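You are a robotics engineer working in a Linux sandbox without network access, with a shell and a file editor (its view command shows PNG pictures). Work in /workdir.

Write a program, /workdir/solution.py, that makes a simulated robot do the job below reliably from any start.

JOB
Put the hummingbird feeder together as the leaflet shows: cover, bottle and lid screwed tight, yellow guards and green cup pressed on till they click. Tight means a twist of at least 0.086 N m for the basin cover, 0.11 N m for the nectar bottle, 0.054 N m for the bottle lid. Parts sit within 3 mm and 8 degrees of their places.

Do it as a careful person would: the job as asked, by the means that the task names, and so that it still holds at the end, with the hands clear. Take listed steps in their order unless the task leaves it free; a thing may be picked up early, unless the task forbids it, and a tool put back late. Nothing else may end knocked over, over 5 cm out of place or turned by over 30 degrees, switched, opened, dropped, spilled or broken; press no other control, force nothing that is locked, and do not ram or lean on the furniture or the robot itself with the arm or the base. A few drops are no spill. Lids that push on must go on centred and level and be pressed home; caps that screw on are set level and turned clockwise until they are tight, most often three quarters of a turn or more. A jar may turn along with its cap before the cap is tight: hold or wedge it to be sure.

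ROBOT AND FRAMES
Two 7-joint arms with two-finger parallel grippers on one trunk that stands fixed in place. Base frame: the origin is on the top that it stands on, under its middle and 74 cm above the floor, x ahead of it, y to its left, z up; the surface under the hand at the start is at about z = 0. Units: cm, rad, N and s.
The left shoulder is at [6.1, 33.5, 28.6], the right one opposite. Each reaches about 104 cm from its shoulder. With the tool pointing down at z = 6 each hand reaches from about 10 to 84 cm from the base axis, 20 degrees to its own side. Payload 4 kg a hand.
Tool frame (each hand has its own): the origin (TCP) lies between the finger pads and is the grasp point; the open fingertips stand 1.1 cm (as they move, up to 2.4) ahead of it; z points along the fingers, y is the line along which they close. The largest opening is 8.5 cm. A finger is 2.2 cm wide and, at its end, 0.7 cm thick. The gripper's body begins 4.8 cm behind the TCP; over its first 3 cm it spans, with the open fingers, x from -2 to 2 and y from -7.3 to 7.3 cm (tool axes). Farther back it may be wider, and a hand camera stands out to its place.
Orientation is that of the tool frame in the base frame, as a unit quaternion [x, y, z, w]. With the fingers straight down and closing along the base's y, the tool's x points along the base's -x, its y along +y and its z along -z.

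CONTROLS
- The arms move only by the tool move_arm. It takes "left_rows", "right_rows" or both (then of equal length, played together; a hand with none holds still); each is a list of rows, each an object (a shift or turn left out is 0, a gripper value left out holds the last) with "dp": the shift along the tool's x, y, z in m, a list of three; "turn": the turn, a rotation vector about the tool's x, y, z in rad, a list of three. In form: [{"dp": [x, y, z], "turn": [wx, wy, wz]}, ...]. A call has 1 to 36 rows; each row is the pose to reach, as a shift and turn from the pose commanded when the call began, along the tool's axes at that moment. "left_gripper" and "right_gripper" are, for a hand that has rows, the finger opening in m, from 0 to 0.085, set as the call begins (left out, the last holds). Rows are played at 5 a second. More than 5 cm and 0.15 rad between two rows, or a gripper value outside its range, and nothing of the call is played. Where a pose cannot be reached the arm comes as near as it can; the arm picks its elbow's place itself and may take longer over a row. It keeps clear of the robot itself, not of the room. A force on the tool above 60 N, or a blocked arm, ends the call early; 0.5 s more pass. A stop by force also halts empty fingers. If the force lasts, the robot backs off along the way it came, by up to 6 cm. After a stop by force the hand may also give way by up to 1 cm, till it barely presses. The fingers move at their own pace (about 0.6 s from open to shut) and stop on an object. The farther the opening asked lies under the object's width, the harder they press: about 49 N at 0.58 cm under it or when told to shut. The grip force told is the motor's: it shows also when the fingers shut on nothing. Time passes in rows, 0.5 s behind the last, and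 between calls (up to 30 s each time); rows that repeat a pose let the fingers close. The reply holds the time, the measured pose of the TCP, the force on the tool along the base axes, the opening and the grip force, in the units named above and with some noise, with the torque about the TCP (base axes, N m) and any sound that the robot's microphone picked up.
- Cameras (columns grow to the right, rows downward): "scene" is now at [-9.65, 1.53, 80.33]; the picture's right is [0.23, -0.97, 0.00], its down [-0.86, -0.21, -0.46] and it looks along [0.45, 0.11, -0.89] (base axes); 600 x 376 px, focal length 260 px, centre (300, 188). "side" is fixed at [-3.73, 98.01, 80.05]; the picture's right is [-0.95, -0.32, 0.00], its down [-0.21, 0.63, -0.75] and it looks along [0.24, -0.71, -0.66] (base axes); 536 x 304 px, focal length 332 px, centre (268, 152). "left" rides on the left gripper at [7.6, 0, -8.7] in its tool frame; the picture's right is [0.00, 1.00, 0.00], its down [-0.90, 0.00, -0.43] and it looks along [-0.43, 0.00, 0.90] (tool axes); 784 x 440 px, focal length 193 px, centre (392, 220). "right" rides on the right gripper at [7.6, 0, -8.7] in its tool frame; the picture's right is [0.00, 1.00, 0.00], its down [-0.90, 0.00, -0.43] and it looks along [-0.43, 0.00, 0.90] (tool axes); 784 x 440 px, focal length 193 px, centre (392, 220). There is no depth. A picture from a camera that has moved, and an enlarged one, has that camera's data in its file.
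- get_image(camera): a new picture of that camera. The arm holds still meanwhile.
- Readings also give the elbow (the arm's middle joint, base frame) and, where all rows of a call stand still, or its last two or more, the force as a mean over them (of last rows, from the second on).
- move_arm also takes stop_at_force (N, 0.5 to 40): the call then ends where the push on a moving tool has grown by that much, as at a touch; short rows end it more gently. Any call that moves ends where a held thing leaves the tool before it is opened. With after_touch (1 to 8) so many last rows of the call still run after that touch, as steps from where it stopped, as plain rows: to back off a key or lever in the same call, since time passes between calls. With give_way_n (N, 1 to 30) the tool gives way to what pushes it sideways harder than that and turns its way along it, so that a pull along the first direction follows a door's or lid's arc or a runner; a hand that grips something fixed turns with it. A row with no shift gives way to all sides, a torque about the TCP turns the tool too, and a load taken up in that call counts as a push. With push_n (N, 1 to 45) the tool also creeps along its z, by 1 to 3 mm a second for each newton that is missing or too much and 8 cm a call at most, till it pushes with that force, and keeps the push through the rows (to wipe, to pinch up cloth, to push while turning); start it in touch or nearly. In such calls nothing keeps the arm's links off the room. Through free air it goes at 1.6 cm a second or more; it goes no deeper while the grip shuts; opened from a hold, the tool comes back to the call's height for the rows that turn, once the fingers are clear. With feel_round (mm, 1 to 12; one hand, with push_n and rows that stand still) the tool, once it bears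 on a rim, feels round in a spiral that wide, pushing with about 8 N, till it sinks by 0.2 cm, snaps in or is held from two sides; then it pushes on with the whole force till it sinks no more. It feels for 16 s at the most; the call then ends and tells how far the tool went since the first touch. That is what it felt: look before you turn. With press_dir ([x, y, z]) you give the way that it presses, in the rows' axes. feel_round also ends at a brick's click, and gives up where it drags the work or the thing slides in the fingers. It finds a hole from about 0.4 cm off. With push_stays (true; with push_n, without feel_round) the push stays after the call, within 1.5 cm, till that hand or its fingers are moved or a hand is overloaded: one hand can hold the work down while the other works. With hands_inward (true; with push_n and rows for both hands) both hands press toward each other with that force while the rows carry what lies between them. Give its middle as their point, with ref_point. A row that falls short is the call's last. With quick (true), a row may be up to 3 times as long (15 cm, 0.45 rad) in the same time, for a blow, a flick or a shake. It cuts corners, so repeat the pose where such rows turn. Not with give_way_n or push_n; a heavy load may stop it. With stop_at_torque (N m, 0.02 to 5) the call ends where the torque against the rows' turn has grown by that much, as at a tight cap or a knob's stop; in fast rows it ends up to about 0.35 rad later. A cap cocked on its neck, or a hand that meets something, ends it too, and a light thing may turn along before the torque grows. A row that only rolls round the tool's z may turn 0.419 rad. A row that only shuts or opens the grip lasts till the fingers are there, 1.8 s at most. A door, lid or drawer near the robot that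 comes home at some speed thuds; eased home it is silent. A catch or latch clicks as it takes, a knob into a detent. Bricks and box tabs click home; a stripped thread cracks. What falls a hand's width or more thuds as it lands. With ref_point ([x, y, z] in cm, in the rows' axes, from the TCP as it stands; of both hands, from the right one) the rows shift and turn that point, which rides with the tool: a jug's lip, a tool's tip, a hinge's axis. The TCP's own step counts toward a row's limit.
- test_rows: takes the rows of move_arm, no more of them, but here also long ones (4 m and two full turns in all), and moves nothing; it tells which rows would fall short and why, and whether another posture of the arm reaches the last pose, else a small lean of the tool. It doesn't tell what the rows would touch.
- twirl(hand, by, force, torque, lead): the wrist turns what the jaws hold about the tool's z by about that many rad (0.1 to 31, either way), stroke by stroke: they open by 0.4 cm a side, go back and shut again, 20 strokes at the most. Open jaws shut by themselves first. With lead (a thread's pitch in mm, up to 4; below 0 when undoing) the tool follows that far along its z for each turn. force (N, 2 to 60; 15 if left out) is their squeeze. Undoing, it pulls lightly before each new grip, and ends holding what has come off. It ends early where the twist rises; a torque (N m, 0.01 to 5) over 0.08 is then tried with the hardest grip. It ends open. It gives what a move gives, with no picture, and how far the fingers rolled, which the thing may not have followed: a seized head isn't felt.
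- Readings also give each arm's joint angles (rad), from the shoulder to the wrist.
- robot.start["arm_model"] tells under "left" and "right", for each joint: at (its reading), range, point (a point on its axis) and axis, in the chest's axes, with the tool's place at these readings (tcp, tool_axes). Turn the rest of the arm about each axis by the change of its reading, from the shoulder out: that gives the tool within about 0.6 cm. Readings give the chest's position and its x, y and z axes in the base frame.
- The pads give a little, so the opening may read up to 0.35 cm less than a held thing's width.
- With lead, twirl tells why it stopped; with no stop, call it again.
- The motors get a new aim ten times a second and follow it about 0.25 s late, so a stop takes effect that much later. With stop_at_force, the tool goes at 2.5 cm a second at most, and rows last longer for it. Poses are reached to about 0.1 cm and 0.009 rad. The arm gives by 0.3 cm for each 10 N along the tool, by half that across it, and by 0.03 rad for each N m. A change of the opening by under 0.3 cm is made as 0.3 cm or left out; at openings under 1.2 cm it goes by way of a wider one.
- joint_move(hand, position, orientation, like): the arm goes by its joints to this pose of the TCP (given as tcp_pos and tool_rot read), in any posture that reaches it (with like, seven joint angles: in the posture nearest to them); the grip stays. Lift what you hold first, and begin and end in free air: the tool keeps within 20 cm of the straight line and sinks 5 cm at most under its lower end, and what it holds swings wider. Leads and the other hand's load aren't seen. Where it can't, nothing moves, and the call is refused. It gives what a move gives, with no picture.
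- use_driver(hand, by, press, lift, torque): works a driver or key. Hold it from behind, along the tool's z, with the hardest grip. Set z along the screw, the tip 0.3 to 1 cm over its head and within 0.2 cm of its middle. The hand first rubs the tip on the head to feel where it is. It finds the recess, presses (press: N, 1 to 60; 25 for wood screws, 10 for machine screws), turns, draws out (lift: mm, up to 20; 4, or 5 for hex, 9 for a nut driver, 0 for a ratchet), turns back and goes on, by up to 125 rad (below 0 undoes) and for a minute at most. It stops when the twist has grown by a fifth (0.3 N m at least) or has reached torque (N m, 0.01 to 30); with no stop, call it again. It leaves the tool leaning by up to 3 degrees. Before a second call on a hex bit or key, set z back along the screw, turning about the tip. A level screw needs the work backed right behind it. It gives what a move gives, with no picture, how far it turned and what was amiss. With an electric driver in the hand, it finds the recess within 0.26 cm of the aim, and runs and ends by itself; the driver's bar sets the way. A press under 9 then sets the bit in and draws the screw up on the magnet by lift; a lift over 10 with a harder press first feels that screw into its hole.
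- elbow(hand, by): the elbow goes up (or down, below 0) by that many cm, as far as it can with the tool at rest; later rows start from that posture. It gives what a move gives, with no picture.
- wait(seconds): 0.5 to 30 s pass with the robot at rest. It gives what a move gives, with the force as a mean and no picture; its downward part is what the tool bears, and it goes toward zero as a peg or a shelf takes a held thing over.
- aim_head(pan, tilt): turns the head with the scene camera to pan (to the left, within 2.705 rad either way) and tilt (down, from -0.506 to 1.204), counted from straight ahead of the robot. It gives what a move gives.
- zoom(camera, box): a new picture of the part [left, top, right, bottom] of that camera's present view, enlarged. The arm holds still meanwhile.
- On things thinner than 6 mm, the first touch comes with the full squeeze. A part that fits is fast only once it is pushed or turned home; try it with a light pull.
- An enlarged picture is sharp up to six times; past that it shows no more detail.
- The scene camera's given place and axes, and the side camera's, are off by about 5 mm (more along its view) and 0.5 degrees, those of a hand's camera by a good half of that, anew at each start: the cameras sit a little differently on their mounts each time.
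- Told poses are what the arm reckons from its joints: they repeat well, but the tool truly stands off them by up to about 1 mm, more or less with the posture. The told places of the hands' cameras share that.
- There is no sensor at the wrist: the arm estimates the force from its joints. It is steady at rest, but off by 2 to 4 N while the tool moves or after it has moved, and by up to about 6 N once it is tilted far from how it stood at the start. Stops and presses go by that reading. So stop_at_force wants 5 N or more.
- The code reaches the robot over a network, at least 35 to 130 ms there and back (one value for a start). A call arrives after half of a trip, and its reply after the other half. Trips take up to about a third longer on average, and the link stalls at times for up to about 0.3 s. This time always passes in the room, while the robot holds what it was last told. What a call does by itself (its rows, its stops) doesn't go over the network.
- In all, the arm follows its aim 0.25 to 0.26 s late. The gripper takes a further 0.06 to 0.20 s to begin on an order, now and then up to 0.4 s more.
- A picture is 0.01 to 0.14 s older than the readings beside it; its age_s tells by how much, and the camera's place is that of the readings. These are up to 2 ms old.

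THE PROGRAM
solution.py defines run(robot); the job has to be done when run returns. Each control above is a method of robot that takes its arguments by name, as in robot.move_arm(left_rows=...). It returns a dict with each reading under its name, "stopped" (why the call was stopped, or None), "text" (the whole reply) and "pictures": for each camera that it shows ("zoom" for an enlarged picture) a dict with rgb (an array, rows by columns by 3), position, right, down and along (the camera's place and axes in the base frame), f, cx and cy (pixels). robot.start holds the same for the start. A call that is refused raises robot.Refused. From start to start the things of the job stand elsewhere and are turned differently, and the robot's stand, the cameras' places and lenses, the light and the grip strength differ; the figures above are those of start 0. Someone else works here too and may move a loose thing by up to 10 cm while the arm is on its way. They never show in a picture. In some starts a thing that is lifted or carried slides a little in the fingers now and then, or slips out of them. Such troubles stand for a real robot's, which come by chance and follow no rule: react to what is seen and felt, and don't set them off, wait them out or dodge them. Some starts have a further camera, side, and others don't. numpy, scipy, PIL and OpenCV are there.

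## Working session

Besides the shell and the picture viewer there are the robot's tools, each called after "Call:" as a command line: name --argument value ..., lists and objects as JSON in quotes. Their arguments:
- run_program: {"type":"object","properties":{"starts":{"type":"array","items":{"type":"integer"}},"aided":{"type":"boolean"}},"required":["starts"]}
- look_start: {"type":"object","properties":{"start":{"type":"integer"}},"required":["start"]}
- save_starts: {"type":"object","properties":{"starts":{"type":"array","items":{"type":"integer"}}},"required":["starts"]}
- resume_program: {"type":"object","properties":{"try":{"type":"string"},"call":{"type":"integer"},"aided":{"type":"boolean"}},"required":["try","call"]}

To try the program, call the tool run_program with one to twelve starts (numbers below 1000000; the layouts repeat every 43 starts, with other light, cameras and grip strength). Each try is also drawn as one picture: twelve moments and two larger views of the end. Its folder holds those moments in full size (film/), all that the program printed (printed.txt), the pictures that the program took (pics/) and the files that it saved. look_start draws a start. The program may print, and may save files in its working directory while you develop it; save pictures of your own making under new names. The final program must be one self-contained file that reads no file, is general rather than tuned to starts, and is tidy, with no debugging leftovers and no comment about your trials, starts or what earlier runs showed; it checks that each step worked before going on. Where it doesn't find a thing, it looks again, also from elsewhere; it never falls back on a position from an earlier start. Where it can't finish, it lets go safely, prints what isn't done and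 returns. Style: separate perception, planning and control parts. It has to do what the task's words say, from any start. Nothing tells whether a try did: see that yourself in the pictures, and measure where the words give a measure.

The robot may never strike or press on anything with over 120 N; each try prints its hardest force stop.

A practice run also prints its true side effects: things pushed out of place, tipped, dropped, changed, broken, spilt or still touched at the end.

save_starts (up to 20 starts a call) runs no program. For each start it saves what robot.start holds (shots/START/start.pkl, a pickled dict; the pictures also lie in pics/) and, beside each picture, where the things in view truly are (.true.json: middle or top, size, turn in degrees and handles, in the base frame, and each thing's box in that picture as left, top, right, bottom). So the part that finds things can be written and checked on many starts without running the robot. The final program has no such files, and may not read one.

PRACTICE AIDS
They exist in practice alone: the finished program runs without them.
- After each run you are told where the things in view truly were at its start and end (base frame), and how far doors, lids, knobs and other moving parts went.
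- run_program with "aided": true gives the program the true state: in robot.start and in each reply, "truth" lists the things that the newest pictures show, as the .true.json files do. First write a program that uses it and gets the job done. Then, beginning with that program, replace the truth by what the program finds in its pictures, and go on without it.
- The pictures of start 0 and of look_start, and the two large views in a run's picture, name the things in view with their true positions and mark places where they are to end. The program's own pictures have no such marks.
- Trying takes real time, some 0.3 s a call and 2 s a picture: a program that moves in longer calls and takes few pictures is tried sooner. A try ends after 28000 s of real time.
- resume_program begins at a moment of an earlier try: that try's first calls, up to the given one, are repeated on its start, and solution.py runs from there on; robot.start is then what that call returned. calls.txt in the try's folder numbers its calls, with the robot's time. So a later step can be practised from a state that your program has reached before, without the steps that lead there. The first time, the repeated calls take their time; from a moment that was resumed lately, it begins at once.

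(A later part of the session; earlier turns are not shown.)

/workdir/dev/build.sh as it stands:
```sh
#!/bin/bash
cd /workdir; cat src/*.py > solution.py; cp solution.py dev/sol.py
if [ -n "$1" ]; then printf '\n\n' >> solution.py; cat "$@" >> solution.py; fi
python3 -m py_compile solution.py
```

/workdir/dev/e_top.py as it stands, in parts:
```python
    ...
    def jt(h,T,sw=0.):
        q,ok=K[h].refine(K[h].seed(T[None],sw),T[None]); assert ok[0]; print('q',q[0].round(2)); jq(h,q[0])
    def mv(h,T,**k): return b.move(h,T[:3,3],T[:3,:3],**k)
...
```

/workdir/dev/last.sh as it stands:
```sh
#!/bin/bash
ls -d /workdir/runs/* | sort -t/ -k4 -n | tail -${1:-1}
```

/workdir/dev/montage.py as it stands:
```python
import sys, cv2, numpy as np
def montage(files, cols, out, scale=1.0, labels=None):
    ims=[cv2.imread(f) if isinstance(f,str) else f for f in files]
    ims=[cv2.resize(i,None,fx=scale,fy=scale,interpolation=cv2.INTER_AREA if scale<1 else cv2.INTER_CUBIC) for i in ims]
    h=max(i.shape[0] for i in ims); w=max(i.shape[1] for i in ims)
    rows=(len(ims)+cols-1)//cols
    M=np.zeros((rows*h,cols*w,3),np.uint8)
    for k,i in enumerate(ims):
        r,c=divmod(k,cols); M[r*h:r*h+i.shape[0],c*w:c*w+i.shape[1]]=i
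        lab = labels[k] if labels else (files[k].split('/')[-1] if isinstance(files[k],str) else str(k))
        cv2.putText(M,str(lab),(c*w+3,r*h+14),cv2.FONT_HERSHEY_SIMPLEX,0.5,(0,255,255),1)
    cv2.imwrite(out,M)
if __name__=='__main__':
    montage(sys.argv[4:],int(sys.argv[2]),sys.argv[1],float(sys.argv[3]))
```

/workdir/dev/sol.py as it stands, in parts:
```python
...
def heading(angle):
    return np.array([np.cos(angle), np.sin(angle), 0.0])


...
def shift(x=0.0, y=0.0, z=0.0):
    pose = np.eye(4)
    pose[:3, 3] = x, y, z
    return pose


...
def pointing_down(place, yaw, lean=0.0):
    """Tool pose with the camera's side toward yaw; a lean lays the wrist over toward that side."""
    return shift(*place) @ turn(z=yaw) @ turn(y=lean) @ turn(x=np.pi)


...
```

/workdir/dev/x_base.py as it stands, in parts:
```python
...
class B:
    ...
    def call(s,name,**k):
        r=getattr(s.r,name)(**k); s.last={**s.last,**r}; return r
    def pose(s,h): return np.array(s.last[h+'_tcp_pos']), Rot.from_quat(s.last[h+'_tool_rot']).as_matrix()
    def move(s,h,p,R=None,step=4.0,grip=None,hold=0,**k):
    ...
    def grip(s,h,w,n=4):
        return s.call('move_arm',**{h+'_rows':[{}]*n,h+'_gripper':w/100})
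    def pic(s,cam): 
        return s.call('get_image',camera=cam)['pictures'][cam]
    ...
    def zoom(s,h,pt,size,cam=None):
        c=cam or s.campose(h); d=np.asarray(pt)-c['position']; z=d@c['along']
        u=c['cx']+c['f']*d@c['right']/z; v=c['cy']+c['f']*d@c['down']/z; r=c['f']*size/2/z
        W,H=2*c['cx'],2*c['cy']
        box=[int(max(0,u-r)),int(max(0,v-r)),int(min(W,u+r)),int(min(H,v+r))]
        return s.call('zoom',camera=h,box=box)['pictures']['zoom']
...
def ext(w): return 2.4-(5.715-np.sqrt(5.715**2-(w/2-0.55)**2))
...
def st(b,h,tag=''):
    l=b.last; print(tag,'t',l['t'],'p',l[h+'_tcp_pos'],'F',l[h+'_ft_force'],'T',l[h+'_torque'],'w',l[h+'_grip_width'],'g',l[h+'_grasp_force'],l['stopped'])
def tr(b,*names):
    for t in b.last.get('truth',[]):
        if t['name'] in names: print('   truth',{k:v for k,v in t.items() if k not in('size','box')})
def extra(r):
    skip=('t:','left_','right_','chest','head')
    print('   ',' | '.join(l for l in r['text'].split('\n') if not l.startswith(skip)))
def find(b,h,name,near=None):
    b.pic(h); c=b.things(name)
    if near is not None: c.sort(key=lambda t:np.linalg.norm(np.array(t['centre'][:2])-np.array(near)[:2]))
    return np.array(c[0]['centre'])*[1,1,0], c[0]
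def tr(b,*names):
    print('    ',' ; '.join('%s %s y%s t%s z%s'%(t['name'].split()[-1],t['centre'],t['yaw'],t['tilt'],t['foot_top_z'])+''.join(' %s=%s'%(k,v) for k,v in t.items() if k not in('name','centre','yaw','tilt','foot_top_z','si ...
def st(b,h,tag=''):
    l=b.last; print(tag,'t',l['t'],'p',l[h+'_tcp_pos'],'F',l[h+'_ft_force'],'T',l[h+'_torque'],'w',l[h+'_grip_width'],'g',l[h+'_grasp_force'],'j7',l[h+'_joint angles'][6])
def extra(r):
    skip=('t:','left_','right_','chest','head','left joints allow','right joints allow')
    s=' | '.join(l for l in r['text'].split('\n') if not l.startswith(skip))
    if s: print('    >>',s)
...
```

Call:
resume_program --try "036_start0" --call 187 --aided true

```text
start 0: the program ran to its end; ended at 333 s after 27 calls; force stops 0; side effects: feeder bottle is still touched; picture: runs/037_start0/film.png
truly, at the start (base frame, cm): feeder basin middle [32.6, 19.2, 1.7], turned -111.0 degrees; perch ring middle [36.8, 41.0, 0.5], turned 106.0 degrees; port flower middle [51.0, -4.2, 0.4], turned 167.0 degrees; port flower middle [26.0, -25.6, 0.4], turned -123.0 degrees; port flower middle [52.5, -13.0, 0.4], turned -135.0 degrees; port flower middle [27.4, 2.6, 0.4], turned 2.0 degrees; seal ring middle [43.2, 3.5, 1.5], turned -79.0 degrees; basin cover middle [30.6, 60.6, 1.5], turned 168.0 degrees; bee guard middle [36.5, 8.0, 0.7], turned 98.0 degrees; bee guard middle [22.5, 6.1, 0.7], turned -76.0 degrees; bee guard middle [27.3, 7.9, 0.7], turned 96.0 degrees; nectar bottle middle [46.4, -31.1, 2.6], turned 13.0 degrees; bottle lid middle [39.9, -7.5, 1.2], turned -120.0 degrees; ant moat middle [24.1, -17.0, 2.4], turned 40.0 degrees; drying block middle [43.2, 3.5, 0.7], turned -79.0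 degrees; leaflet middle [61.6, 25.0, 13.3], turned -94.0 degrees
truly, at the end (base frame, cm): feeder basin middle [32.9, 18.1, 1.7], turned -93.0 degrees; perch ring middle [32.9, 18.1, 2.1], turned 125.0 degrees; port flower middle [37.3, 18.1, 4.2], turned 167.0 degrees; port flower middle [26.0, -25.6, 0.4], turned -123.0 degrees; port flower middle [52.5, -13.0, 0.4], turned -135.0 degrees; port flower middle [28.5, 18.2, 4.2], turned -5.0 degrees; seal ring middle [32.8, 18.1, 4.0], turned -41.0 degrees; basin cover middle [32.9, 18.1, 4.0], turned 179.0 degrees; bee guard middle [36.5, 8.0, 0.7], turned 98.0 degrees; bee guard middle [22.5, 6.1, 0.7], turned -76.0 degrees; bee guard middle [28.5, 18.2, 5.3], turned 106.0 degrees; nectar bottle middle [32.9, 18.2, 11.2], turned -151.0 degrees; bottle lid middle [39.9, -7.5, 1.2], turned -120.0 degrees; ant moat middle [24.1, -17.0, 2.4], turned 40.0 degrees; drying block middle [43.2, 3.5, 0.7], turned -79.0 degrees; leaflet middle [62.6, 25.3, 13.3], turned -92.0 degrees
q [ 0.51  0.58  0.    2.35  0.01 -0.84 -0.  ]
     bottle [54.9, -4.9, 14.2] y-150.0 t1 z[7.9, 20.5]
stand t 307.4 p [55.01, -5.03, 9.82] F [-1.1, -1.1, 2.3] T [-0.19, 0.03, 0.17] w 5.15 g 29.4 j7 0.014
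     bottle [54.9, -4.9, 6.3] y-151.0 t0 z[0.0, 12.5]
q [ 0.52  0.67  0.    1.18 -0.    1.29  2.78]
top t 326.4 p [54.85, -4.99, 11.97] F [0.9, 1.8, 2.8] T [-0.3, 0.16, 0.12] w 5.13 g 29.8 j7 2.754
[0.02 0.06 0.  ]
     cover [32.9, 18.2, 4.0] y179.0 t0 z[2.6, 5.5] ; bottle [32.8, 18.1, 12.3] y-151.0 t0 z[6.1, 18.6]
down t 332.7 p [32.91, 18.09, 16.94] F [1.8, -0.2, 3.1] T [-0.04, 0.21, 0.26] w 5.13 g 29.0 j7 2.185
     cover [32.9, 18.1, 4.0] y179.0 t0 z[2.6, 5.5] ; bottle [32.9, 18.2, 11.2] y-151.0 t0 z[5.0, 17.5]
[5.934, -1.396] [1.047, 0.745, -0.07, 1.206, 0.051, 1.189, 2.185]
```

```bash
cd /workdir && wc -l runs/037_start0/calls.txt; python3 - <<'EOF'
L=open('dev/e_top.py').read().split('\n')
s='\n'.join(L[:8])+'''
    h='right'
    def screw(name,w,seq):
        for n,a in seq:
            if b.last["right joints allow a turn about the tool's z of"][0]<a+0.8 or b.last['right_joint angles'][6]-a<-2.7:
                b.grip(h,w+1.2); b.call('move_arm',right_rows=[{'turn':[0,0,-0.3*k]} for k in range(1,16)]); b.grip(h,w-0.6,5)
            r=b.call('move_arm',right_rows=[{}]*2+[{'turn':[0,0,a*k/8]} for k in range(1,9)],push_n=n); st(b,h,'push%d'%n); extra(r); b.pic(h); tr(b,name,'feeder basin')
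    screw('nectar bottle',5.2,[(10,1.0)]*8+[(20,0.5),(30,0.5),(42,0.5)])
    b.grip(h,7); p,R=b.pose(h); b.move(h,p+[0,0,8]); b.zoom(h,p-[0,0,6],18)
    b.move(h,[36,0,26]); jt(h,pointing_down([39.9,-7.5,12],3.3)); c,t=find(b,h,'bottle lid'); b.move(h,c+[0,0,7]); c,t=find(b,h,'bottle lid'); b.move(h,c+[0,0,0.25+ext(6)],step=1); b.grip(h,5.4,5); st(b,h,'lid'); b.move(h,c+[0,0,23]); c2,t=find(b,h,'bottle lid'); e=c2-b.pose(h)[0]*[1,1,0]; print(e)
    b.move(h,[32.9,18.1,22]); C,t=find(b,h,'nectar bottle'); b.move(h,C-e+[0,0,20.3]); b.zoom(h,C+[0,0,15],14); tr(b,'bottle lid','nectar bottle')
    b.move(h,C-e+[0,0,17.5],step=0.2,stop_at_force=5); st(b,h,'down'); b.pic(h); tr(b,'bottle lid','nectar bottle')
    screw('bottle lid',6,[(10,1.0)]*8+[(15,0.5),(20,0.5),(30,0.5)])
    b.grip(h,7.5); p,R=b.pose(h); b.move(h,p+[0,0,8]); b.zoom(h,p-[0,0,4],14)
'''
open('dev/e_top2.py','w').write(s)
EOF
dev/build.sh dev/x_base.py dev/e_top2.py
```

```text
214 runs/037_start0/calls.txt
```

Call:
resume_program --try "037_start0" --call 214 --aided true

```text
start 0: the program crashed; ended at 333 s after 0 calls; force stops 0; side effects: feeder bottle is still touched; picture: runs/038_start0/film.png
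truly, at the start (base frame, cm): feeder basin middle [32.6, 19.2, 1.7], turned -111.0 degrees; perch ring middle [36.8, 41.0, 0.5], turned 106.0 degrees; port flower middle [51.0, -4.2, 0.4], turned 167.0 degrees; port flower middle [26.0, -25.6, 0.4], turned -123.0 degrees; port flower middle [52.5, -13.0, 0.4], turned -135.0 degrees; port flower middle [27.4, 2.6, 0.4], turned 2.0 degrees; seal ring middle [43.2, 3.5, 1.5], turned -79.0 degrees; basin cover middle [30.6, 60.6, 1.5], turned 168.0 degrees; bee guard middle [36.5, 8.0, 0.7], turned 98.0 degrees; bee guard middle [22.5, 6.1, 0.7], turned -76.0 degrees; bee guard middle [27.3, 7.9, 0.7], turned 96.0 degrees; nectar bottle middle [46.4, -31.1, 2.6], turned 13.0 degrees; bottle lid middle [39.9, -7.5, 1.2], turned -120.0 degrees; ant moat middle [24.1, -17.0, 2.4], turned 40.0 degrees; drying block middle [43.2, 3.5, 0.7], turned -79.0 degrees; leaflet middle [61.6, 25.0, 13.3], turned -94.0 degrees
truly, at the end (base frame, cm): feeder basin middle [32.9, 18.2, 1.7], turned -93.0 degrees; perch ring middle [32.9, 18.1, 2.1], turned 125.0 degrees; port flower middle [37.3, 18.1, 4.2], turned 167.0 degrees; port flower middle [26.0, -25.6, 0.4], turned -123.0 degrees; port flower middle [52.5, -13.0, 0.4], turned -135.0 degrees; port flower middle [28.5, 18.2, 4.2], turned -5.0 degrees; seal ring middle [32.8, 18.2, 4.0], turned -41.0 degrees; basin cover middle [32.9, 18.2, 4.0], turned 179.0 degrees; bee guard middle [36.5, 8.0, 0.7], turned 98.0 degrees; bee guard middle [22.5, 6.1, 0.7], turned -76.0 degrees; bee guard middle [28.5, 18.2, 5.3], turned 106.0 degrees; nectar bottle middle [32.9, 18.2, 11.3], turned -150.0 degrees; bottle lid middle [39.9, -7.5, 1.2], turned -120.0 degrees; ant moat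 middle [24.1, -17.0, 2.4], turned 40.0 degrees; drying block middle [43.2, 3.5, 0.7], turned -79.0 degrees; leaflet middle [61.6, 25.0, 13.3], turned -94.0 degrees
Traceback (most recent call last):
  File "solution.py", line 270, in run
    screw('nectar bottle',5.2,[(10,1.0)]*8+[(20,0.5),(30,0.5),(42,0.5)])
    ~~~~~^^^^^^^^^^^^^^^^^^^^^^^^^^^^^^^^^^^^^^^^^^^^^^^^^^^^^^^^^^^^^^^
  File "solution.py", line 267, in screw
    if b.last["right joints allow a turn about the tool's z of"][0]<a+0.8 or b.last['right_joint angles'][6]-a<-2.7:
       ~~~~~~^^^^^^^^^^^^^^^^^^^^^^^^^^^^^^^^^^^^^^^^^^^^^^^^^^^
KeyError: "right joints allow a turn about the tool's z of"
```

```bash
cd /workdir && cut -c1-190 $(dev/last.sh)/printed.txt | head -42
```

```text
Traceback (most recent call last):
  File "solution.py", line 270, in run
    screw('nectar bottle',5.2,[(10,1.0)]*8+[(20,0.5),(30,0.5),(42,0.5)])
    ~~~~~^^^^^^^^^^^^^^^^^^^^^^^^^^^^^^^^^^^^^^^^^^^^^^^^^^^^^^^^^^^^^^^
  File "solution.py", line 267, in screw
    if b.last["right joints allow a turn about the tool's z of"][0]<a+0.8 or b.last['right_joint angles'][6]-a<-2.7:
       ~~~~~~^^^^^^^^^^^^^^^^^^^^^^^^^^^^^^^^^^^^^^^^^^^^^^^^^^^
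KeyError: "right joints allow a turn about the tool's z of"
```

```bash
cd /workdir && python3 - <<'EOF'
s=open('dev/e_top2.py').read().replace('''b.last["right joints allow a turn about the tool's z of"][0]<a+0.8 or ''','')
open('dev/e_top2.py','w').write(s)
EOF
dev/build.sh dev/x_base.py dev/e_top2.py
```

```text
(no output)
```

Call:
resume_program --try "037_start0" --call 214 --aided true

```text
start 0: the program ran to its end; ended at 453 s after 77 calls; force stops 0; side effects: none; picture: runs/039_start0/film.png
truly, at the start (base frame, cm): feeder basin middle [32.6, 19.2, 1.7], turned -111.0 degrees; perch ring middle [36.8, 41.0, 0.5], turned 106.0 degrees; port flower middle [51.0, -4.2, 0.4], turned 167.0 degrees; port flower middle [26.0, -25.6, 0.4], turned -123.0 degrees; port flower middle [52.5, -13.0, 0.4], turned -135.0 degrees; port flower middle [27.4, 2.6, 0.4], turned 2.0 degrees; seal ring middle [43.2, 3.5, 1.5], turned -79.0 degrees; basin cover middle [30.6, 60.6, 1.5], turned 168.0 degrees; bee guard middle [36.5, 8.0, 0.7], turned 98.0 degrees; bee guard middle [22.5, 6.1, 0.7], turned -76.0 degrees; bee guard middle [27.3, 7.9, 0.7], turned 96.0 degrees; nectar bottle middle [46.4, -31.1, 2.6], turned 13.0 degrees; bottle lid middle [39.9, -7.5, 1.2], turned -120.0 degrees; ant moat middle [24.1, -17.0, 2.4], turned 40.0 degrees; drying block middle [43.2, 3.5, 0.7], turned -79.0 degrees; leaflet middle [61.6, 25.0, 13.3], turned -94.0 degrees
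truly, at the end (base frame, cm): feeder basin middle [32.8, 18.3, 1.7], turned -95.0 degrees; perch ring middle [32.8, 18.3, 2.1], turned 123.0 degrees; port flower middle [37.2, 18.1, 4.2], turned 166.0 degrees; port flower middle [26.0, -25.6, 0.4], turned -123.0 degrees; port flower middle [52.5, -13.0, 0.4], turned -135.0 degrees; port flower middle [28.4, 18.5, 4.2], turned -7.0 degrees; seal ring middle [32.7, 18.3, 4.0], turned -43.0 degrees; basin cover middle [32.8, 18.3, 4.0], turned 178.0 degrees; bee guard middle [36.5, 8.0, 0.7], turned 98.0 degrees; bee guard middle [13.8, -28.9, 0.7], turned -139.0 degrees; bee guard middle [22.5, 6.1, 0.7], turned -76.0 degrees; bee guard middle [28.4, 18.5, 5.3], turned 104.0 degrees; nectar bottle middle [32.8, 18.3, 10.4], turned -156.0 degrees; bottle lid middle [32.8, 18.3, 17.0], turned 58.0 degrees; ant moat middle [24.1, -17.0, 2.4], turned 40.0 degrees; drying block middle [43.2, 3.5, 0.7], turned -79.0 degrees
] ; lid [32.8, 18.3, 19.4] y-120.0 t0 z[18.2, 20.6]
down t 402.9 p [32.9, 18.18, 18.95] F [1.3, 1.1, 3.0] T [-0.14, 0.19, 0.19] w 5.91 g 28.6 j7 2.168
     bottle [32.9, 18.2, 10.6] y28.0 t0 z[4.4, 16.9] ; lid [32.8, 18.2, 18.0] y-120.0 t0 z[16.8, 19.2]
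push10 t 405.5 p [32.94, 18.13, 18.43] F [2.2, -0.3, 8.7] T [-0.22, 0.24, 0.04] w 5.91 g 28.8 j7 1.265
     basin [32.9, 18.2, 1.7] y-94.0 t0 z[0.0, 3.4] ; lid [32.9, 18.2, 17.5] y-177.0 t0 z[16.3, 18.7]
push10 t 408.2 p [32.93, 18.15, 18.37] F [-0.5, -1.9, 10.7] T [0.02, -0.02, 0.1] w 5.91 g 28.6 j7 0.37
     basin [32.9, 18.2, 1.7] y-94.0 t0 z[0.0, 3.4] ; lid [32.9, 18.2, 17.5] y126.0 t0 z[16.3, 18.7]
push10 t 410.8 p [32.95, 18.16, 18.31] F [0.5, -2.0, 9.1] T [-0.04, -0.01, 0.08] w 5.91 g 28.9 j7 -0.531
     basin [32.9, 18.2, 1.7] y-94.0 t0 z[0.0, 3.4] ; lid [32.9, 18.2, 17.4] y68.0 t0 z[16.2, 18.6]
push10 t 413.4 p [32.93, 18.2, 18.25] F [-0.2, -1.8, 11.9] T [-0.02, -0.03, -0.06] w 5.91 g 28.9 j7 -1.436
     basin [32.9, 18.2, 1.7] y-94.0 t0 z[0.0, 3.4] ; lid [32.9, 18.2, 17.3] y11.0 t0 z[16.1, 18.5]
push10 t 416.1 p [32.93, 18.2, 18.18] F [0.3, 0.3, 8.9] T [-0.33, 0.01, 0.01] w 5.91 g 28.6 j7 -2.346
     basin [32.9, 18.2, 1.7] y-94.0 t0 z[0.0, 3.4] ; lid [32.9, 18.2, 17.3] y-46.0 t0 z[16.1, 18.5]
push10 t 427.5 p [32.85, 18.23, 17.65] F [0.5, 2.7, 10.1] T [-0.29, 0.01, 0.11] w 5.91 g 28.6 j7 0.255
     basin [32.9, 18.2, 1.7] y-94.0 t0 z[0.0, 3.4] ; lid [32.8, 18.2, 17.2] y-103.0 t0 z[16.0, 18.4]
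push10 t 430.2 p [32.94, 18.25, 17.55] F [2.8, -0.1, 9.6] T [-0.08, 0.03, -0.07] w 5.91 g 28.4 j7 -0.637
     basin [32.8, 18.2, 1.7] y-94.0 t0 z[0.0, 3.4] ; lid [32.8, 18.2, 17.1] y-161.0 t0 z[15.9, 18.4]
push10 t 432.8 p [32.92, 18.17, 17.52] F [3.6, -0.4, 9.0] T [-0.26, 0.19, 0.08] w 5.91 g 28.0 j7 -1.517
     basin [32.8, 18.2, 1.7] y-94.0 t0 z[0.0, 3.4] ; lid [32.8, 18.2, 17.1] y142.0 t0 z[15.9, 18.3]
push15 t 435.5 p [32.91, 18.15, 17.48] F [1.2, -1.4, 12.7] T [-0.21, 0.31, 0.13] w 5.91 g 28.4 j7 -1.941
     basin [32.8, 18.3, 1.7] y-94.0 t0 z[0.0, 3.4] ; lid [32.8, 18.3, 17.0] y113.0 t0 z[15.8, 18.3]
push20 t 438.1 p [32.88, 18.23, 17.41] F [0.4, -3.8, 17.8] T [-0.11, 0.05, -0.03] w 5.91 g 28.8 j7 -2.377
     basin [32.8, 18.3, 1.7] y-94.0 t0 z[0.0, 3.4] ; lid [32.8, 18.4, 17.0] y85.0 t0 z[15.8, 18.2]
push30 t 449.9 p [32.86, 18.27, 14.19] F [0.9, -0.1, 15.8] T [-0.13, 0.21, 0.29] w 5.91 g 25.0 j7 1.121
     basin [32.8, 18.3, 1.7] y-95.0 t0 z[0.0, 3.4] ; lid [32.8, 18.3, 17.0] y58.0 t0 z[15.8, 18.2]
```

```bash
cd /workdir && cut -c1-190 $(dev/last.sh)/printed.txt | head -26
```

```text
push10 t 335.9 p [32.98, 18.14, 16.87] F [-0.4, -0.9, 9.2] T [-0.4, -0.17, 0.03] w 5.13 g 29.1 j7 1.288
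     basin [32.9, 18.2, 1.7] y-93.0 t0 z[0.0, 3.4] ; bottle [32.9, 18.2, 11.2] y152.0 t0 z[4.9, 17.4]
push10 t 338.5 p [32.96, 18.19, 16.8] F [-0.1, -1.0, 10.6] T [-0.22, 0.02, 0.12] w 5.13 g 29.3 j7 0.387
     basin [32.9, 18.2, 1.7] y-94.0 t0 z[0.0, 3.4] ; bottle [32.9, 18.2, 11.1] y95.0 t0 z[4.8, 17.4]
push10 t 341.2 p [32.97, 18.18, 16.73] F [1.1, 1.4, 11.0] T [-0.51, 0.36, 0.06] w 5.13 g 29.3 j7 -0.508
     basin [32.9, 18.2, 1.7] y-94.0 t0 z[0.0, 3.4] ; bottle [32.9, 18.2, 11.0] y38.0 t0 z[4.8, 17.3]
push10 t 343.8 p [32.96, 18.18, 16.67] F [0.9, -0.4, 8.8] T [-0.15, 0.08, -0.1] w 5.13 g 29.0 j7 -1.405
     bottle [32.9, 18.2, 11.0] y-20.0 t0 z[4.7, 17.2]
push10 t 346.6 p [32.95, 18.19, 16.63] F [0.1, -0.4, 10.5] T [-0.16, 0.24, 0.08] w 5.13 g 29.1 j7 -2.316
     bottle [32.9, 18.3, 10.9] y-77.0 t0 z[4.7, 17.2]
push10 t 357.8 p [32.97, 18.21, 15.98] F [-0.9, -0.4, 10.2] T [-0.39, 0.0, 0.1] w 5.2 g 37.5 j7 0.267
     basin [32.9, 18.2, 1.7] y-94.0 t0 z[0.0, 3.4] ; bottle [32.9, 18.2, 10.8] y-134.0 t0 z[4.6, 17.1]
push10 t 360.5 p [32.95, 18.18, 15.91] F [-0.2, -0.8, 9.0] T [-0.16, 0.06, 0.02] w 5.2 g 37.9 j7 -0.618
     basin [32.9, 18.2, 1.7] y-94.0 t0 z[0.0, 3.4] ; bottle [32.9, 18.2, 10.8] y168.0 t0 z[4.5, 17.0]
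push10 t 363.1 p [32.98, 18.16, 15.85] F [0.0, 1.1, 9.0] T [-0.38, 0.15, 0.07] w 5.2 g 38.3 j7 -1.485
     bottle [32.9, 18.2, 10.7] y111.0 t0 z[4.5, 17.0]
push20 t 365.8 p [32.98, 18.22, 15.79] F [-0.6, -2.9, 21.0] T [-0.26, 0.11, 0.11] w 5.2 g 38.5 j7 -1.915
     bottle [32.9, 18.3, 10.7] y83.0 t0 z[4.4, 16.9]
push30 t 368.4 p [33.01, 18.38, 15.13] F [-3.6, -4.0, 24.5] T [-0.09, 0.0, 0.0] w 5.15 g 36.7 j7 -2.347
     bottle [33.0, 18.4, 10.7] y57.0 t0 z[4.4, 16.9]
push42 t 379.7 p [32.95, 18.23, 13.43] F [0.0, -7.7, 42.6] T [-0.72, 0.7, 0.06] w 5.63 g 47.0 j7 1.147
     basin [33.0, 18.3, 1.7] y-94.0 t0 z[0.0, 3.4] ; bottle [33.0, 18.3, 10.6] y28.0 t0 z[4.4, 16.9]
q [ 0.64  0.51  0.    1.86 -0.    0.78  2.66]
lid t 394.1 p [39.9, -7.5, 2.11] F [0.3, 1.0, 1.7] T [-0.15, 0.23, 0.06] w 5.91 g 28.8 j7 2.606
[0.02 0.07 0.  ]
     bottle [32.9, 18.2, 10.6] y28.0 t0 z[4.4, 16.9] ; lid [32.8, 18.3, 19.4] y-120.0 t0 z[18.2, 20.6]
```

```bash
cd /workdir
n=$(wc -l < runs/039_start0/calls.txt); echo $n; python3 - <<'EOF'
L=open('dev/e_top.py').read().split('\n')
s='\n'.join(L[:8])+'''
    h='right'
    b.move(h,[32.8,18.3,24]); C,t=find(b,h,'bottle lid'); b.move(h,C+[0,0,22]); b.zoom(h,C+[0,0,14],16); b.move(h,C+[0,0,17.4],step=1); b.grip(h,0,5); st(b,h,'grip')
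    for n,a in ((10,0.7),(10,0.7),(15,0.7),(20,0.7),(27,0.5)):
        r=b.call('move_arm',right_rows=[{}]*2+[{'turn':[0,0,a*k/3]} for k in range(1,4)],push_n=n); st(b,h,'push%d'%n); extra(r); b.pic(h); tr(b,'bottle lid','nectar bottle','basin cover','feeder basin')
    b.call('wait',seconds=1); st(b,h,'wait'); b.call('move_arm',right_rows=[{}]*2); st(b,h,'still'); b.grip(h,7.2); st(b,h,'open')
    b.call('move_arm',right_rows=[{'turn':[0,0,-0.4*k]} for k in range(1,11)]); st(b,h,'back')
    p,R=b.pose(h); b.move(h,p+[0,0,8]); b.move(h,[30,0,27])
    a=np.radians(220); A=heading(a); jt(h,pointing_down([24,-17,13],a)); b.grip(h,6.5); c,t=find(b,h,'ant moat'); b.zoom(h,c+[0,0,2.4],10)
    g=c-0.1*A; b.move(h,g+[0,0,2.6],step=1.5); b.zoom(h,c+[0,0,2.4],10); b.grip(h,0,5); st(b,h,'moat'); b.move(h,g+[0,0,10]); b.pic(h); tr(b,'ant moat')
    a=0.35; A=heading(a); jt(h,pointing_down([40,-20,10],a)); b.move(h,[40,-20,2.7],step=1.5); b.grip(h,6.5); b.move(h,[40,-20,11]); c,t=find(b,h,'ant moat'); tr(b,'ant moat')
    G=pointing_down(c+0.0*A+[0,0,2.4],a,0.63); jt(h,G@shift(z=-8)); b.zoom(h,c+[0,0,2.4],10); mv(h,G,step=1.5); b.grip(h,0,5); st(b,h,'moat'); mv(h,shift(z=8)@G); b.pic(h); tr(b,'ant moat')
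    S=pointing_down([50,-22,3.3],0.24,0.63-np.radians(81)); jt(h,shift(z=6)@S); b.pic(h); tr(b,'ant moat'); b.zoom(h,S[:3,3]+[0,0,6],10)
    mv(h,shift(z=1)@S); mv(h,shift(z=-1)@S,step=0.2,stop_at_force=5); st(b,h,'stand'); b.grip(h,6.5); mv(h,S@shift(z=-8)); c,t=find(b,h,'ant moat'); tr(b,'ant moat')
    jt(h,pointing_down(c+[0,0,13],3.3)); c,t=find(b,h,'ant moat'); b.zoom(h,c+[0,0,3],10); b.move(h,c+[0,0,3.9],step=1.5); b.grip(h,0,5); st(b,h,'top'); b.move(h,c+[0,0,26]); c2,t=find(b,h,'ant moat'); e=c2-b.pose(h)[0]*[1,1,0]; print(e)
    b.move(h,[33,5,27]); b.move(h,C+[0,0,25]); C,t=find(b,h,'bottle lid'); b.zoom(h,C+[0,0,19],10); b.move(h,C-e+[0,0,22.6]); b.zoom(h,C+[0,0,19],10)
    b.move(h,C-e+[0,0,20.5],step=0.2,stop_at_force=5); st(b,h,'down'); b.pic(h); tr(b,'ant moat','bottle lid')
    for n in (10,20,30):
        r=b.call('move_arm',right_rows=[{}]*5,push_n=n); st(b,h,'push%d'%n); extra(r); b.pic(h); tr(b,'ant moat','bottle lid')
    b.grip(h,6.5); b.move(h,b.pose(h)[0]+[0,0,8]); b.zoom(h,C+[0,0,19],12); b.pic(h); tr(b,'ant moat','bottle lid')
'''
open('dev/e_top2.py','w').write(s)
EOF
dev/build.sh dev/x_base.py dev/e_top2.py
```

```text
291
```

Call:
resume_program --try "039_start0" --call 291 --aided true

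```text
start 0: the program ran to its end; ended at 558 s after 75 calls; force stops 0; side effects: none; picture: runs/040_start0/film.png
truly, at the start (base frame, cm): feeder basin middle [32.6, 19.2, 1.7], turned -111.0 degrees; perch ring middle [36.8, 41.0, 0.5], turned 106.0 degrees; port flower middle [51.0, -4.2, 0.4], turned 167.0 degrees; port flower middle [26.0, -25.6, 0.4], turned -123.0 degrees; port flower middle [52.5, -13.0, 0.4], turned -135.0 degrees; port flower middle [27.4, 2.6, 0.4], turned 2.0 degrees; seal ring middle [43.2, 3.5, 1.5], turned -79.0 degrees; basin cover middle [30.6, 60.6, 1.5], turned 168.0 degrees; bee guard middle [36.5, 8.0, 0.7], turned 98.0 degrees; bee guard middle [22.5, 6.1, 0.7], turned -76.0 degrees; bee guard middle [27.3, 7.9, 0.7], turned 96.0 degrees; nectar bottle middle [46.4, -31.1, 2.6], turned 13.0 degrees; bottle lid middle [39.9, -7.5, 1.2], turned -120.0 degrees; ant moat middle [24.1, -17.0, 2.4], turned 40.0 degrees; drying block middle [43.2, 3.5, 0.7], turned -79.0 degrees; leaflet middle [61.6, 25.0, 13.3], turned -94.0 degrees
truly, at the end (base frame, cm): perch ring middle [33.2, 18.6, 2.1], turned -57.0 degrees; port flower middle [28.9, 18.7, 4.2], turned -14.0 degrees; port flower middle [26.0, -25.6, 0.4], turned -123.0 degrees; port flower middle [52.4, -12.7, 0.4], turned -132.0 degrees; port flower middle [37.6, 18.5, 4.2], turned 174.0 degrees; basin cover middle [33.3, 18.6, 4.0], turned -2.0 degrees; bee guard middle [36.5, 8.0, 0.7], turned 98.0 degrees; bee guard middle [22.5, 6.1, 0.7], turned -76.0 degrees; nectar bottle middle [33.3, 18.6, 10.4], turned 17.0 degrees; bottle lid middle [33.3, 18.6, 17.0], turned -130.0 degrees; ant moat middle [48.8, 9.2, 3.3], turned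 -86.0 degrees; drying block middle [43.2, 3.5, 0.7], turned -79.0 degrees; leaflet middle [61.6, 25.0, 13.3], turned -94.0 degrees
 [2.0, 0.8, 26.9] T [-0.45, -0.01, 0.59] w 5.84 g 48.7 j7 -1.707
     basin [33.3, 18.6, 1.7] y86.0 t0 z[0.0, 3.4] ; cover [33.3, 18.6, 4.0] y-1.0 t0 z[2.6, 5.5] ; bottle [33.3, 18.6, 10.4] y18.0 t0 z[4.2, 16.7] ; lid [33.3, 18.6, 17.0] y-129.0 t0 z[15.8, 18.2]
wait t 469.8 p [33.26, 18.57, 17.28] F [1.5, 0.9, 26.8] T [-0.45, 0.02, 0.18] w 5.84 g 49.0 j7 -1.717
still t 470.8 p [33.26, 18.57, 17.28] F [1.5, 1.0, 26.8] T [-0.43, 0.01, 0.1] w 5.84 g 48.5 j7 -1.721
open t 472.8 p [33.21, 18.6, 17.31] F [0.3, 1.9, 1.2] T [-0.28, -0.08, -0.02] w 7.2 g 0.0 j7 -1.719
back t 477.0 p [33.02, 18.26, 15.44] F [0.2, 1.1, 0.7] T [-0.14, 0.05, 0.0] w 7.2 g 0.1 j7 1.81
q [ 0.72  0.16  0.    2.4  -0.    0.59  3.12]
moat t 490.1 p [24.12, -16.96, 2.66] F [0.8, 0.8, 1.0] T [0.0, 0.09, 0.12] w 4.97 g 49.2 j7 2.597
     moat [24.2, -16.9, 9.7] y35.0 t81 z[6.7, 12.7]
q [ 0.36  0.45  0.    2.08 -0.    0.62 -0.01]
     moat [40.1, -19.7, 2.4] y157.0 t81 z[-0.9, 5.7]
q [ 0.36  0.96  0.    1.26 -0.01  1.56 -0.01]
moat t 511.5 p [40.09, -19.74, 2.47] F [1.8, 2.5, 0.6] T [-0.12, 0.21, 0.18] w 4.88 g 48.7 j7 -0.002
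     moat [40.1, -19.6, 10.4] y156.0 t81 z[7.1, 13.7]
q [ 0.24  0.63  0.    2.55 -0.   -0.82 -0.  ]
     moat [50.0, -21.9, 9.3] y-175.0 t0 z[6.0, 12.6]
stand t 524.1 p [49.97, -22.04, 3.28] F [-0.2, 0.6, 0.3] T [-0.19, 0.08, 0.02] w 4.88 g 48.7 j7 0.908
     moat [50.0, -22.0, 3.3] y-175.0 t0 z[0.0, 6.6]
q [ 0.24  0.54  0.    1.75 -0.    0.85  3.06]
top t 539.4 p [50.78, -17.83, 4.0] F [0.6, 1.7, 1.6] T [-0.19, 0.13, -0.06] w 4.81 g 48.5 j7 2.738
[0.08 0.04 0.  ]
down t 549.9 p [33.08, 18.49, 22.1] F [0.5, 0.9, 1.1] T [-0.05, 0.19, -0.01] w 4.81 g 49.0 j7 2.039
     lid [33.2, 18.5, 17.0] y-130.0 t0 z[15.8, 18.2] ; moat [33.1, 18.5, 20.5] y-79.0 t81 z[16.5, 24.5]
push10 t 551.6 p [33.11, 18.55, 22.12] F [-0.2, -1.1, 9.7] T [-0.08, 0.22, 0.01] w 4.81 g 49.1 j7 2.037
     lid [33.2, 18.6, 17.0] y-130.0 t0 z[15.8, 18.2] ; moat [33.1, 18.6, 20.5] y-80.0 t81 z[16.6, 24.5]
push20 t 553.2 p [33.12, 18.58, 22.08] F [-1.4, -3.1, 19.4] T [-0.15, 0.28, 0.04] w 4.81 g 47.9 j7 2.037
     lid [33.3, 18.7, 17.0] y-130.0 t0 z[15.8, 18.2] ; moat [33.2, 18.6, 20.5] y-80.0 t81 z[16.5, 24.5]
push30 t 554.9 p [33.16, 18.63, 22.0] F [-1.9, -5.9, 30.0] T [-0.3, 0.18, 0.04] w 4.76 g 48.1 j7 2.033
     lid [33.3, 18.8, 17.0] y-130.0 t1 z[15.8, 18.3] ; moat [33.2, 18.7, 20.5] y-80.0 t80 z[16.5, 24.6]
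     lid [33.3, 18.6, 17.0] y-130.0 t0 z[15.8, 18.2] ; moat [48.8, 9.2, 3.3] y-86.0 t0 z[0.0, 6.6]
```

```bash
cd /workdir && cut -c1-260 $(dev/last.sh)/printed.txt | head -18
```

```text
grip t 458.0 p [32.95, 18.25, 17.34] F [-0.1, 1.8, 2.2] T [-0.21, 0.03, 0.14] w 5.84 g 48.2 j7 1.192
push10 t 460.0 p [33.0, 18.33, 17.34] F [0.0, 0.8, 8.5] T [-0.36, 0.05, 0.28] w 5.84 g 48.6 j7 0.569
     basin [32.9, 18.4, 1.7] y-128.0 t0 z[0.0, 3.4] ; cover [32.9, 18.4, 4.0] y144.0 t0 z[2.6, 5.5] ; bottle [32.9, 18.4, 10.4] y166.0 t0 z[4.2, 16.7] ; lid [32.9, 18.4, 17.0] y19.0 t0 z[15.8, 18.2]
push10 t 462.1 p [33.06, 18.36, 17.33] F [2.4, 0.9, 8.9] T [-0.13, 0.26, 0.28] w 5.84 g 48.9 j7 -0.054
     basin [33.0, 18.5, 1.7] y-168.0 t0 z[0.0, 3.4] ; cover [33.0, 18.5, 4.0] y105.0 t0 z[2.6, 5.5] ; bottle [33.0, 18.5, 10.4] y126.0 t0 z[4.2, 16.7] ; lid [33.0, 18.5, 17.0] y-21.0 t0 z[15.8, 18.2]
push15 t 464.3 p [33.08, 18.46, 17.34] F [1.4, 1.1, 15.0] T [-0.18, -0.06, 0.53] w 5.84 g 48.3 j7 -0.665
     basin [33.1, 18.5, 1.7] y153.0 t0 z[0.0, 3.4] ; cover [33.1, 18.5, 4.0] y65.0 t0 z[2.6, 5.5] ; bottle [33.1, 18.6, 10.4] y86.0 t0 z[4.2, 16.7] ; lid [33.1, 18.6, 17.0] y-61.0 t0 z[15.8, 18.2]
push20 t 466.4 p [33.17, 18.45, 17.33] F [1.3, -0.8, 20.3] T [-0.48, -0.01, 0.43] w 5.84 g 49.0 j7 -1.278
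     basin [33.2, 18.5, 1.7] y114.0 t0 z[0.0, 3.4] ; cover [33.2, 18.5, 4.0] y27.0 t0 z[2.6, 5.5] ; bottle [33.2, 18.5, 10.4] y46.0 t0 z[4.2, 16.7] ; lid [33.2, 18.5, 17.0] y-101.0 t0 z[15.8, 18.2]
push27 t 468.2 p [33.26, 18.56, 17.28] F [2.0, 0.8, 26.9] T [-0.45, -0.01, 0.59] w 5.84 g 48.7 j7 -1.707
     basin [33.3, 18.6, 1.7] y86.0 t0 z[0.0, 3.4] ; cover [33.3, 18.6, 4.0] y-1.0 t0 z[2.6, 5.5] ; bottle [33.3, 18.6, 10.4] y18.0 t0 z[4.2, 16.7] ; lid [33.3, 18.6, 17.0] y-129.0 t0 z[15.8, 18.2]
wait t 469.8 p [33.26, 18.57, 17.28] F [1.5, 0.9, 26.8] T [-0.45, 0.02, 0.18] w 5.84 g 49.0 j7 -1.717
still t 470.8 p [33.26, 18.57, 17.28] F [1.5, 1.0, 26.8] T [-0.43, 0.01, 0.1] w 5.84 g 48.5 j7 -1.721
open t 472.8 p [33.21, 18.6, 17.31] F [0.3, 1.9, 1.2] T [-0.28, -0.08, -0.02] w 7.2 g 0.0 j7 -1.719
back t 477.0 p [33.02, 18.26, 15.44] F [0.2, 1.1, 0.7] T [-0.14, 0.05, 0.0] w 7.2 g 0.1 j7 1.81
q [ 0.72  0.16  0.    2.4  -0.    0.59  3.12]
moat t 490.1 p [24.12, -16.96, 2.66] F [0.8, 0.8, 1.0] T [0.0, 0.09, 0.12] w 4.97 g 49.2 j7 2.597
     moat [24.2, -16.9, 9.7] y35.0 t81 z[6.7, 12.7]
```

```bash
cd /workdir
grep -n "52[4-9]\.\|53[0-5]\." runs/040_start0/calls.txt | cut -d: -f2 | tr '\n' ';'; python3 - <<'EOF'
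L=open('dev/e_top2.py').read().split('\n')
i=[k for k,l in enumerate(L) if l.startswith("    jt(h,pointing_down(c+[0,0,13],3.3))")][0]
s='\n'.join(L[:8]+["    h='right'; C=np.array([33.3,18.6,0]); c,t=find(b,h,'ant moat'); b.move(h,b.pose(h)[0]+[0,0,8])"]+L[i:])
open('dev/e_top2.py','w').write(s)
EOF
dev/build.sh dev/x_base.py dev/e_top2.py
```

```text
338 524.1 s move_arm;339 525.8 s move_arm;340 527.0 s move_arm;341 527.0 s get_image;342 534.4 s joint_move;343 534.5 s get_image;344 534.5 s zoom;
```

Call:
resume_program --try "040_start0" --call 341 --aided true

```text
start 0: the program ran to its end; ended at 558 s after 27 calls; force stops 0; side effects: none; picture: runs/041_start0/film.png
truly, at the start (base frame, cm): feeder basin middle [32.6, 19.2, 1.7], turned -111.0 degrees; perch ring middle [36.8, 41.0, 0.5], turned 106.0 degrees; port flower middle [51.0, -4.2, 0.4], turned 167.0 degrees; port flower middle [26.0, -25.6, 0.4], turned -123.0 degrees; port flower middle [52.5, -13.0, 0.4], turned -135.0 degrees; port flower middle [27.4, 2.6, 0.4], turned 2.0 degrees; seal ring middle [43.2, 3.5, 1.5], turned -79.0 degrees; basin cover middle [30.6, 60.6, 1.5], turned 168.0 degrees; bee guard middle [36.5, 8.0, 0.7], turned 98.0 degrees; bee guard middle [22.5, 6.1, 0.7], turned -76.0 degrees; bee guard middle [27.3, 7.9, 0.7], turned 96.0 degrees; nectar bottle middle [46.4, -31.1, 2.6], turned 13.0 degrees; bottle lid middle [39.9, -7.5, 1.2], turned -120.0 degrees; ant moat middle [24.1, -17.0, 2.4], turned 40.0 degrees; drying block middle [43.2, 3.5, 0.7], turned -79.0 degrees; leaflet middle [61.6, 25.0, 13.3], turned -94.0 degrees
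truly, at the end (base frame, cm): perch ring middle [33.2, 18.6, 2.1], turned -57.0 degrees; port flower middle [28.8, 18.6, 4.2], turned -14.0 degrees; port flower middle [26.0, -25.6, 0.4], turned -123.0 degrees; port flower middle [52.5, -13.0, 0.4], turned -135.0 degrees; port flower middle [37.6, 18.4, 4.2], turned 174.0 degrees; basin cover middle [33.2, 18.5, 4.0], turned -2.0 degrees; bee guard middle [36.5, 8.0, 0.7], turned 98.0 degrees; bee guard middle [22.5, 6.1, 0.7], turned -76.0 degrees; nectar bottle middle [33.2, 18.5, 10.4], turned 17.0 degrees; bottle lid middle [33.2, 18.5, 17.0], turned -130.0 degrees; ant moat middle [33.2, 18.5, 20.5], turned -175.0 degrees; drying block middle [43.2, 3.5, 0.7], turned -79.0 degrees; leaflet middle [61.6, 25.0, 13.3], turned -94.0 degrees
q [ 0.24  0.54  0.    1.75 -0.    0.85  3.06]
top t 541.0 p [49.94, -21.91, 4.03] F [0.5, 0.2, 0.8] T [0.06, 0.04, 0.21] w 4.97 g 48.3 j7 2.747
[0.05 0.07 0.  ]
down t 550.0 p [33.21, 18.42, 21.37] F [0.8, 1.4, 3.4] T [-0.13, 0.15, 0.12] w 4.97 g 48.7 j7 2.007
     lid [33.2, 18.5, 17.0] y-130.0 t0 z[15.8, 18.2] ; moat [33.2, 18.5, 20.6] y-175.0 t0 z[17.3, 23.9]
push10 t 551.6 p [33.25, 18.45, 21.34] F [0.2, 1.4, 10.1] T [-0.21, 0.16, 0.11] w 4.97 g 49.2 j7 2.005
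     lid [33.2, 18.5, 17.0] y-130.0 t0 z[15.8, 18.2] ; moat [33.2, 18.5, 20.6] y-175.0 t1 z[17.3, 23.9]
push20 t 553.3 p [33.23, 18.45, 21.22] F [0.9, -0.4, 19.9] T [-0.34, 0.2, 0.22] w 4.97 g 48.7 j7 2.002
    >> heard: snap
     lid [33.2, 18.5, 17.0] y-130.0 t0 z[15.8, 18.2] ; moat [33.2, 18.5, 20.5] y-175.0 t0 z[17.2, 23.7]
push30 t 554.9 p [33.28, 18.57, 21.13] F [-1.6, -3.6, 29.6] T [-0.14, 0.03, 0.11] w 4.92 g 48.8 j7 2.002
     lid [33.2, 18.6, 17.0] y-130.0 t0 z[15.8, 18.2] ; moat [33.2, 18.6, 20.5] y-175.0 t0 z[17.2, 23.8]
     lid [33.2, 18.5, 17.0] y-130.0 t0 z[15.8, 18.2] ; moat [33.2, 18.5, 20.5] y-175.0 t0 z[17.2, 23.7]
```

```bash
cd /workdir && d=$(dev/last.sh); python3 dev/montage.py view/m.png 3 0.8 $(ls $d/pics/*zoom.png | tail -4) $(ls runs/037_start0/pics/*zoom.png | tail -7) $(ls runs/039_start0/pics/*zoom.png | tail -2|head -1)
```

```text
(no output)
```

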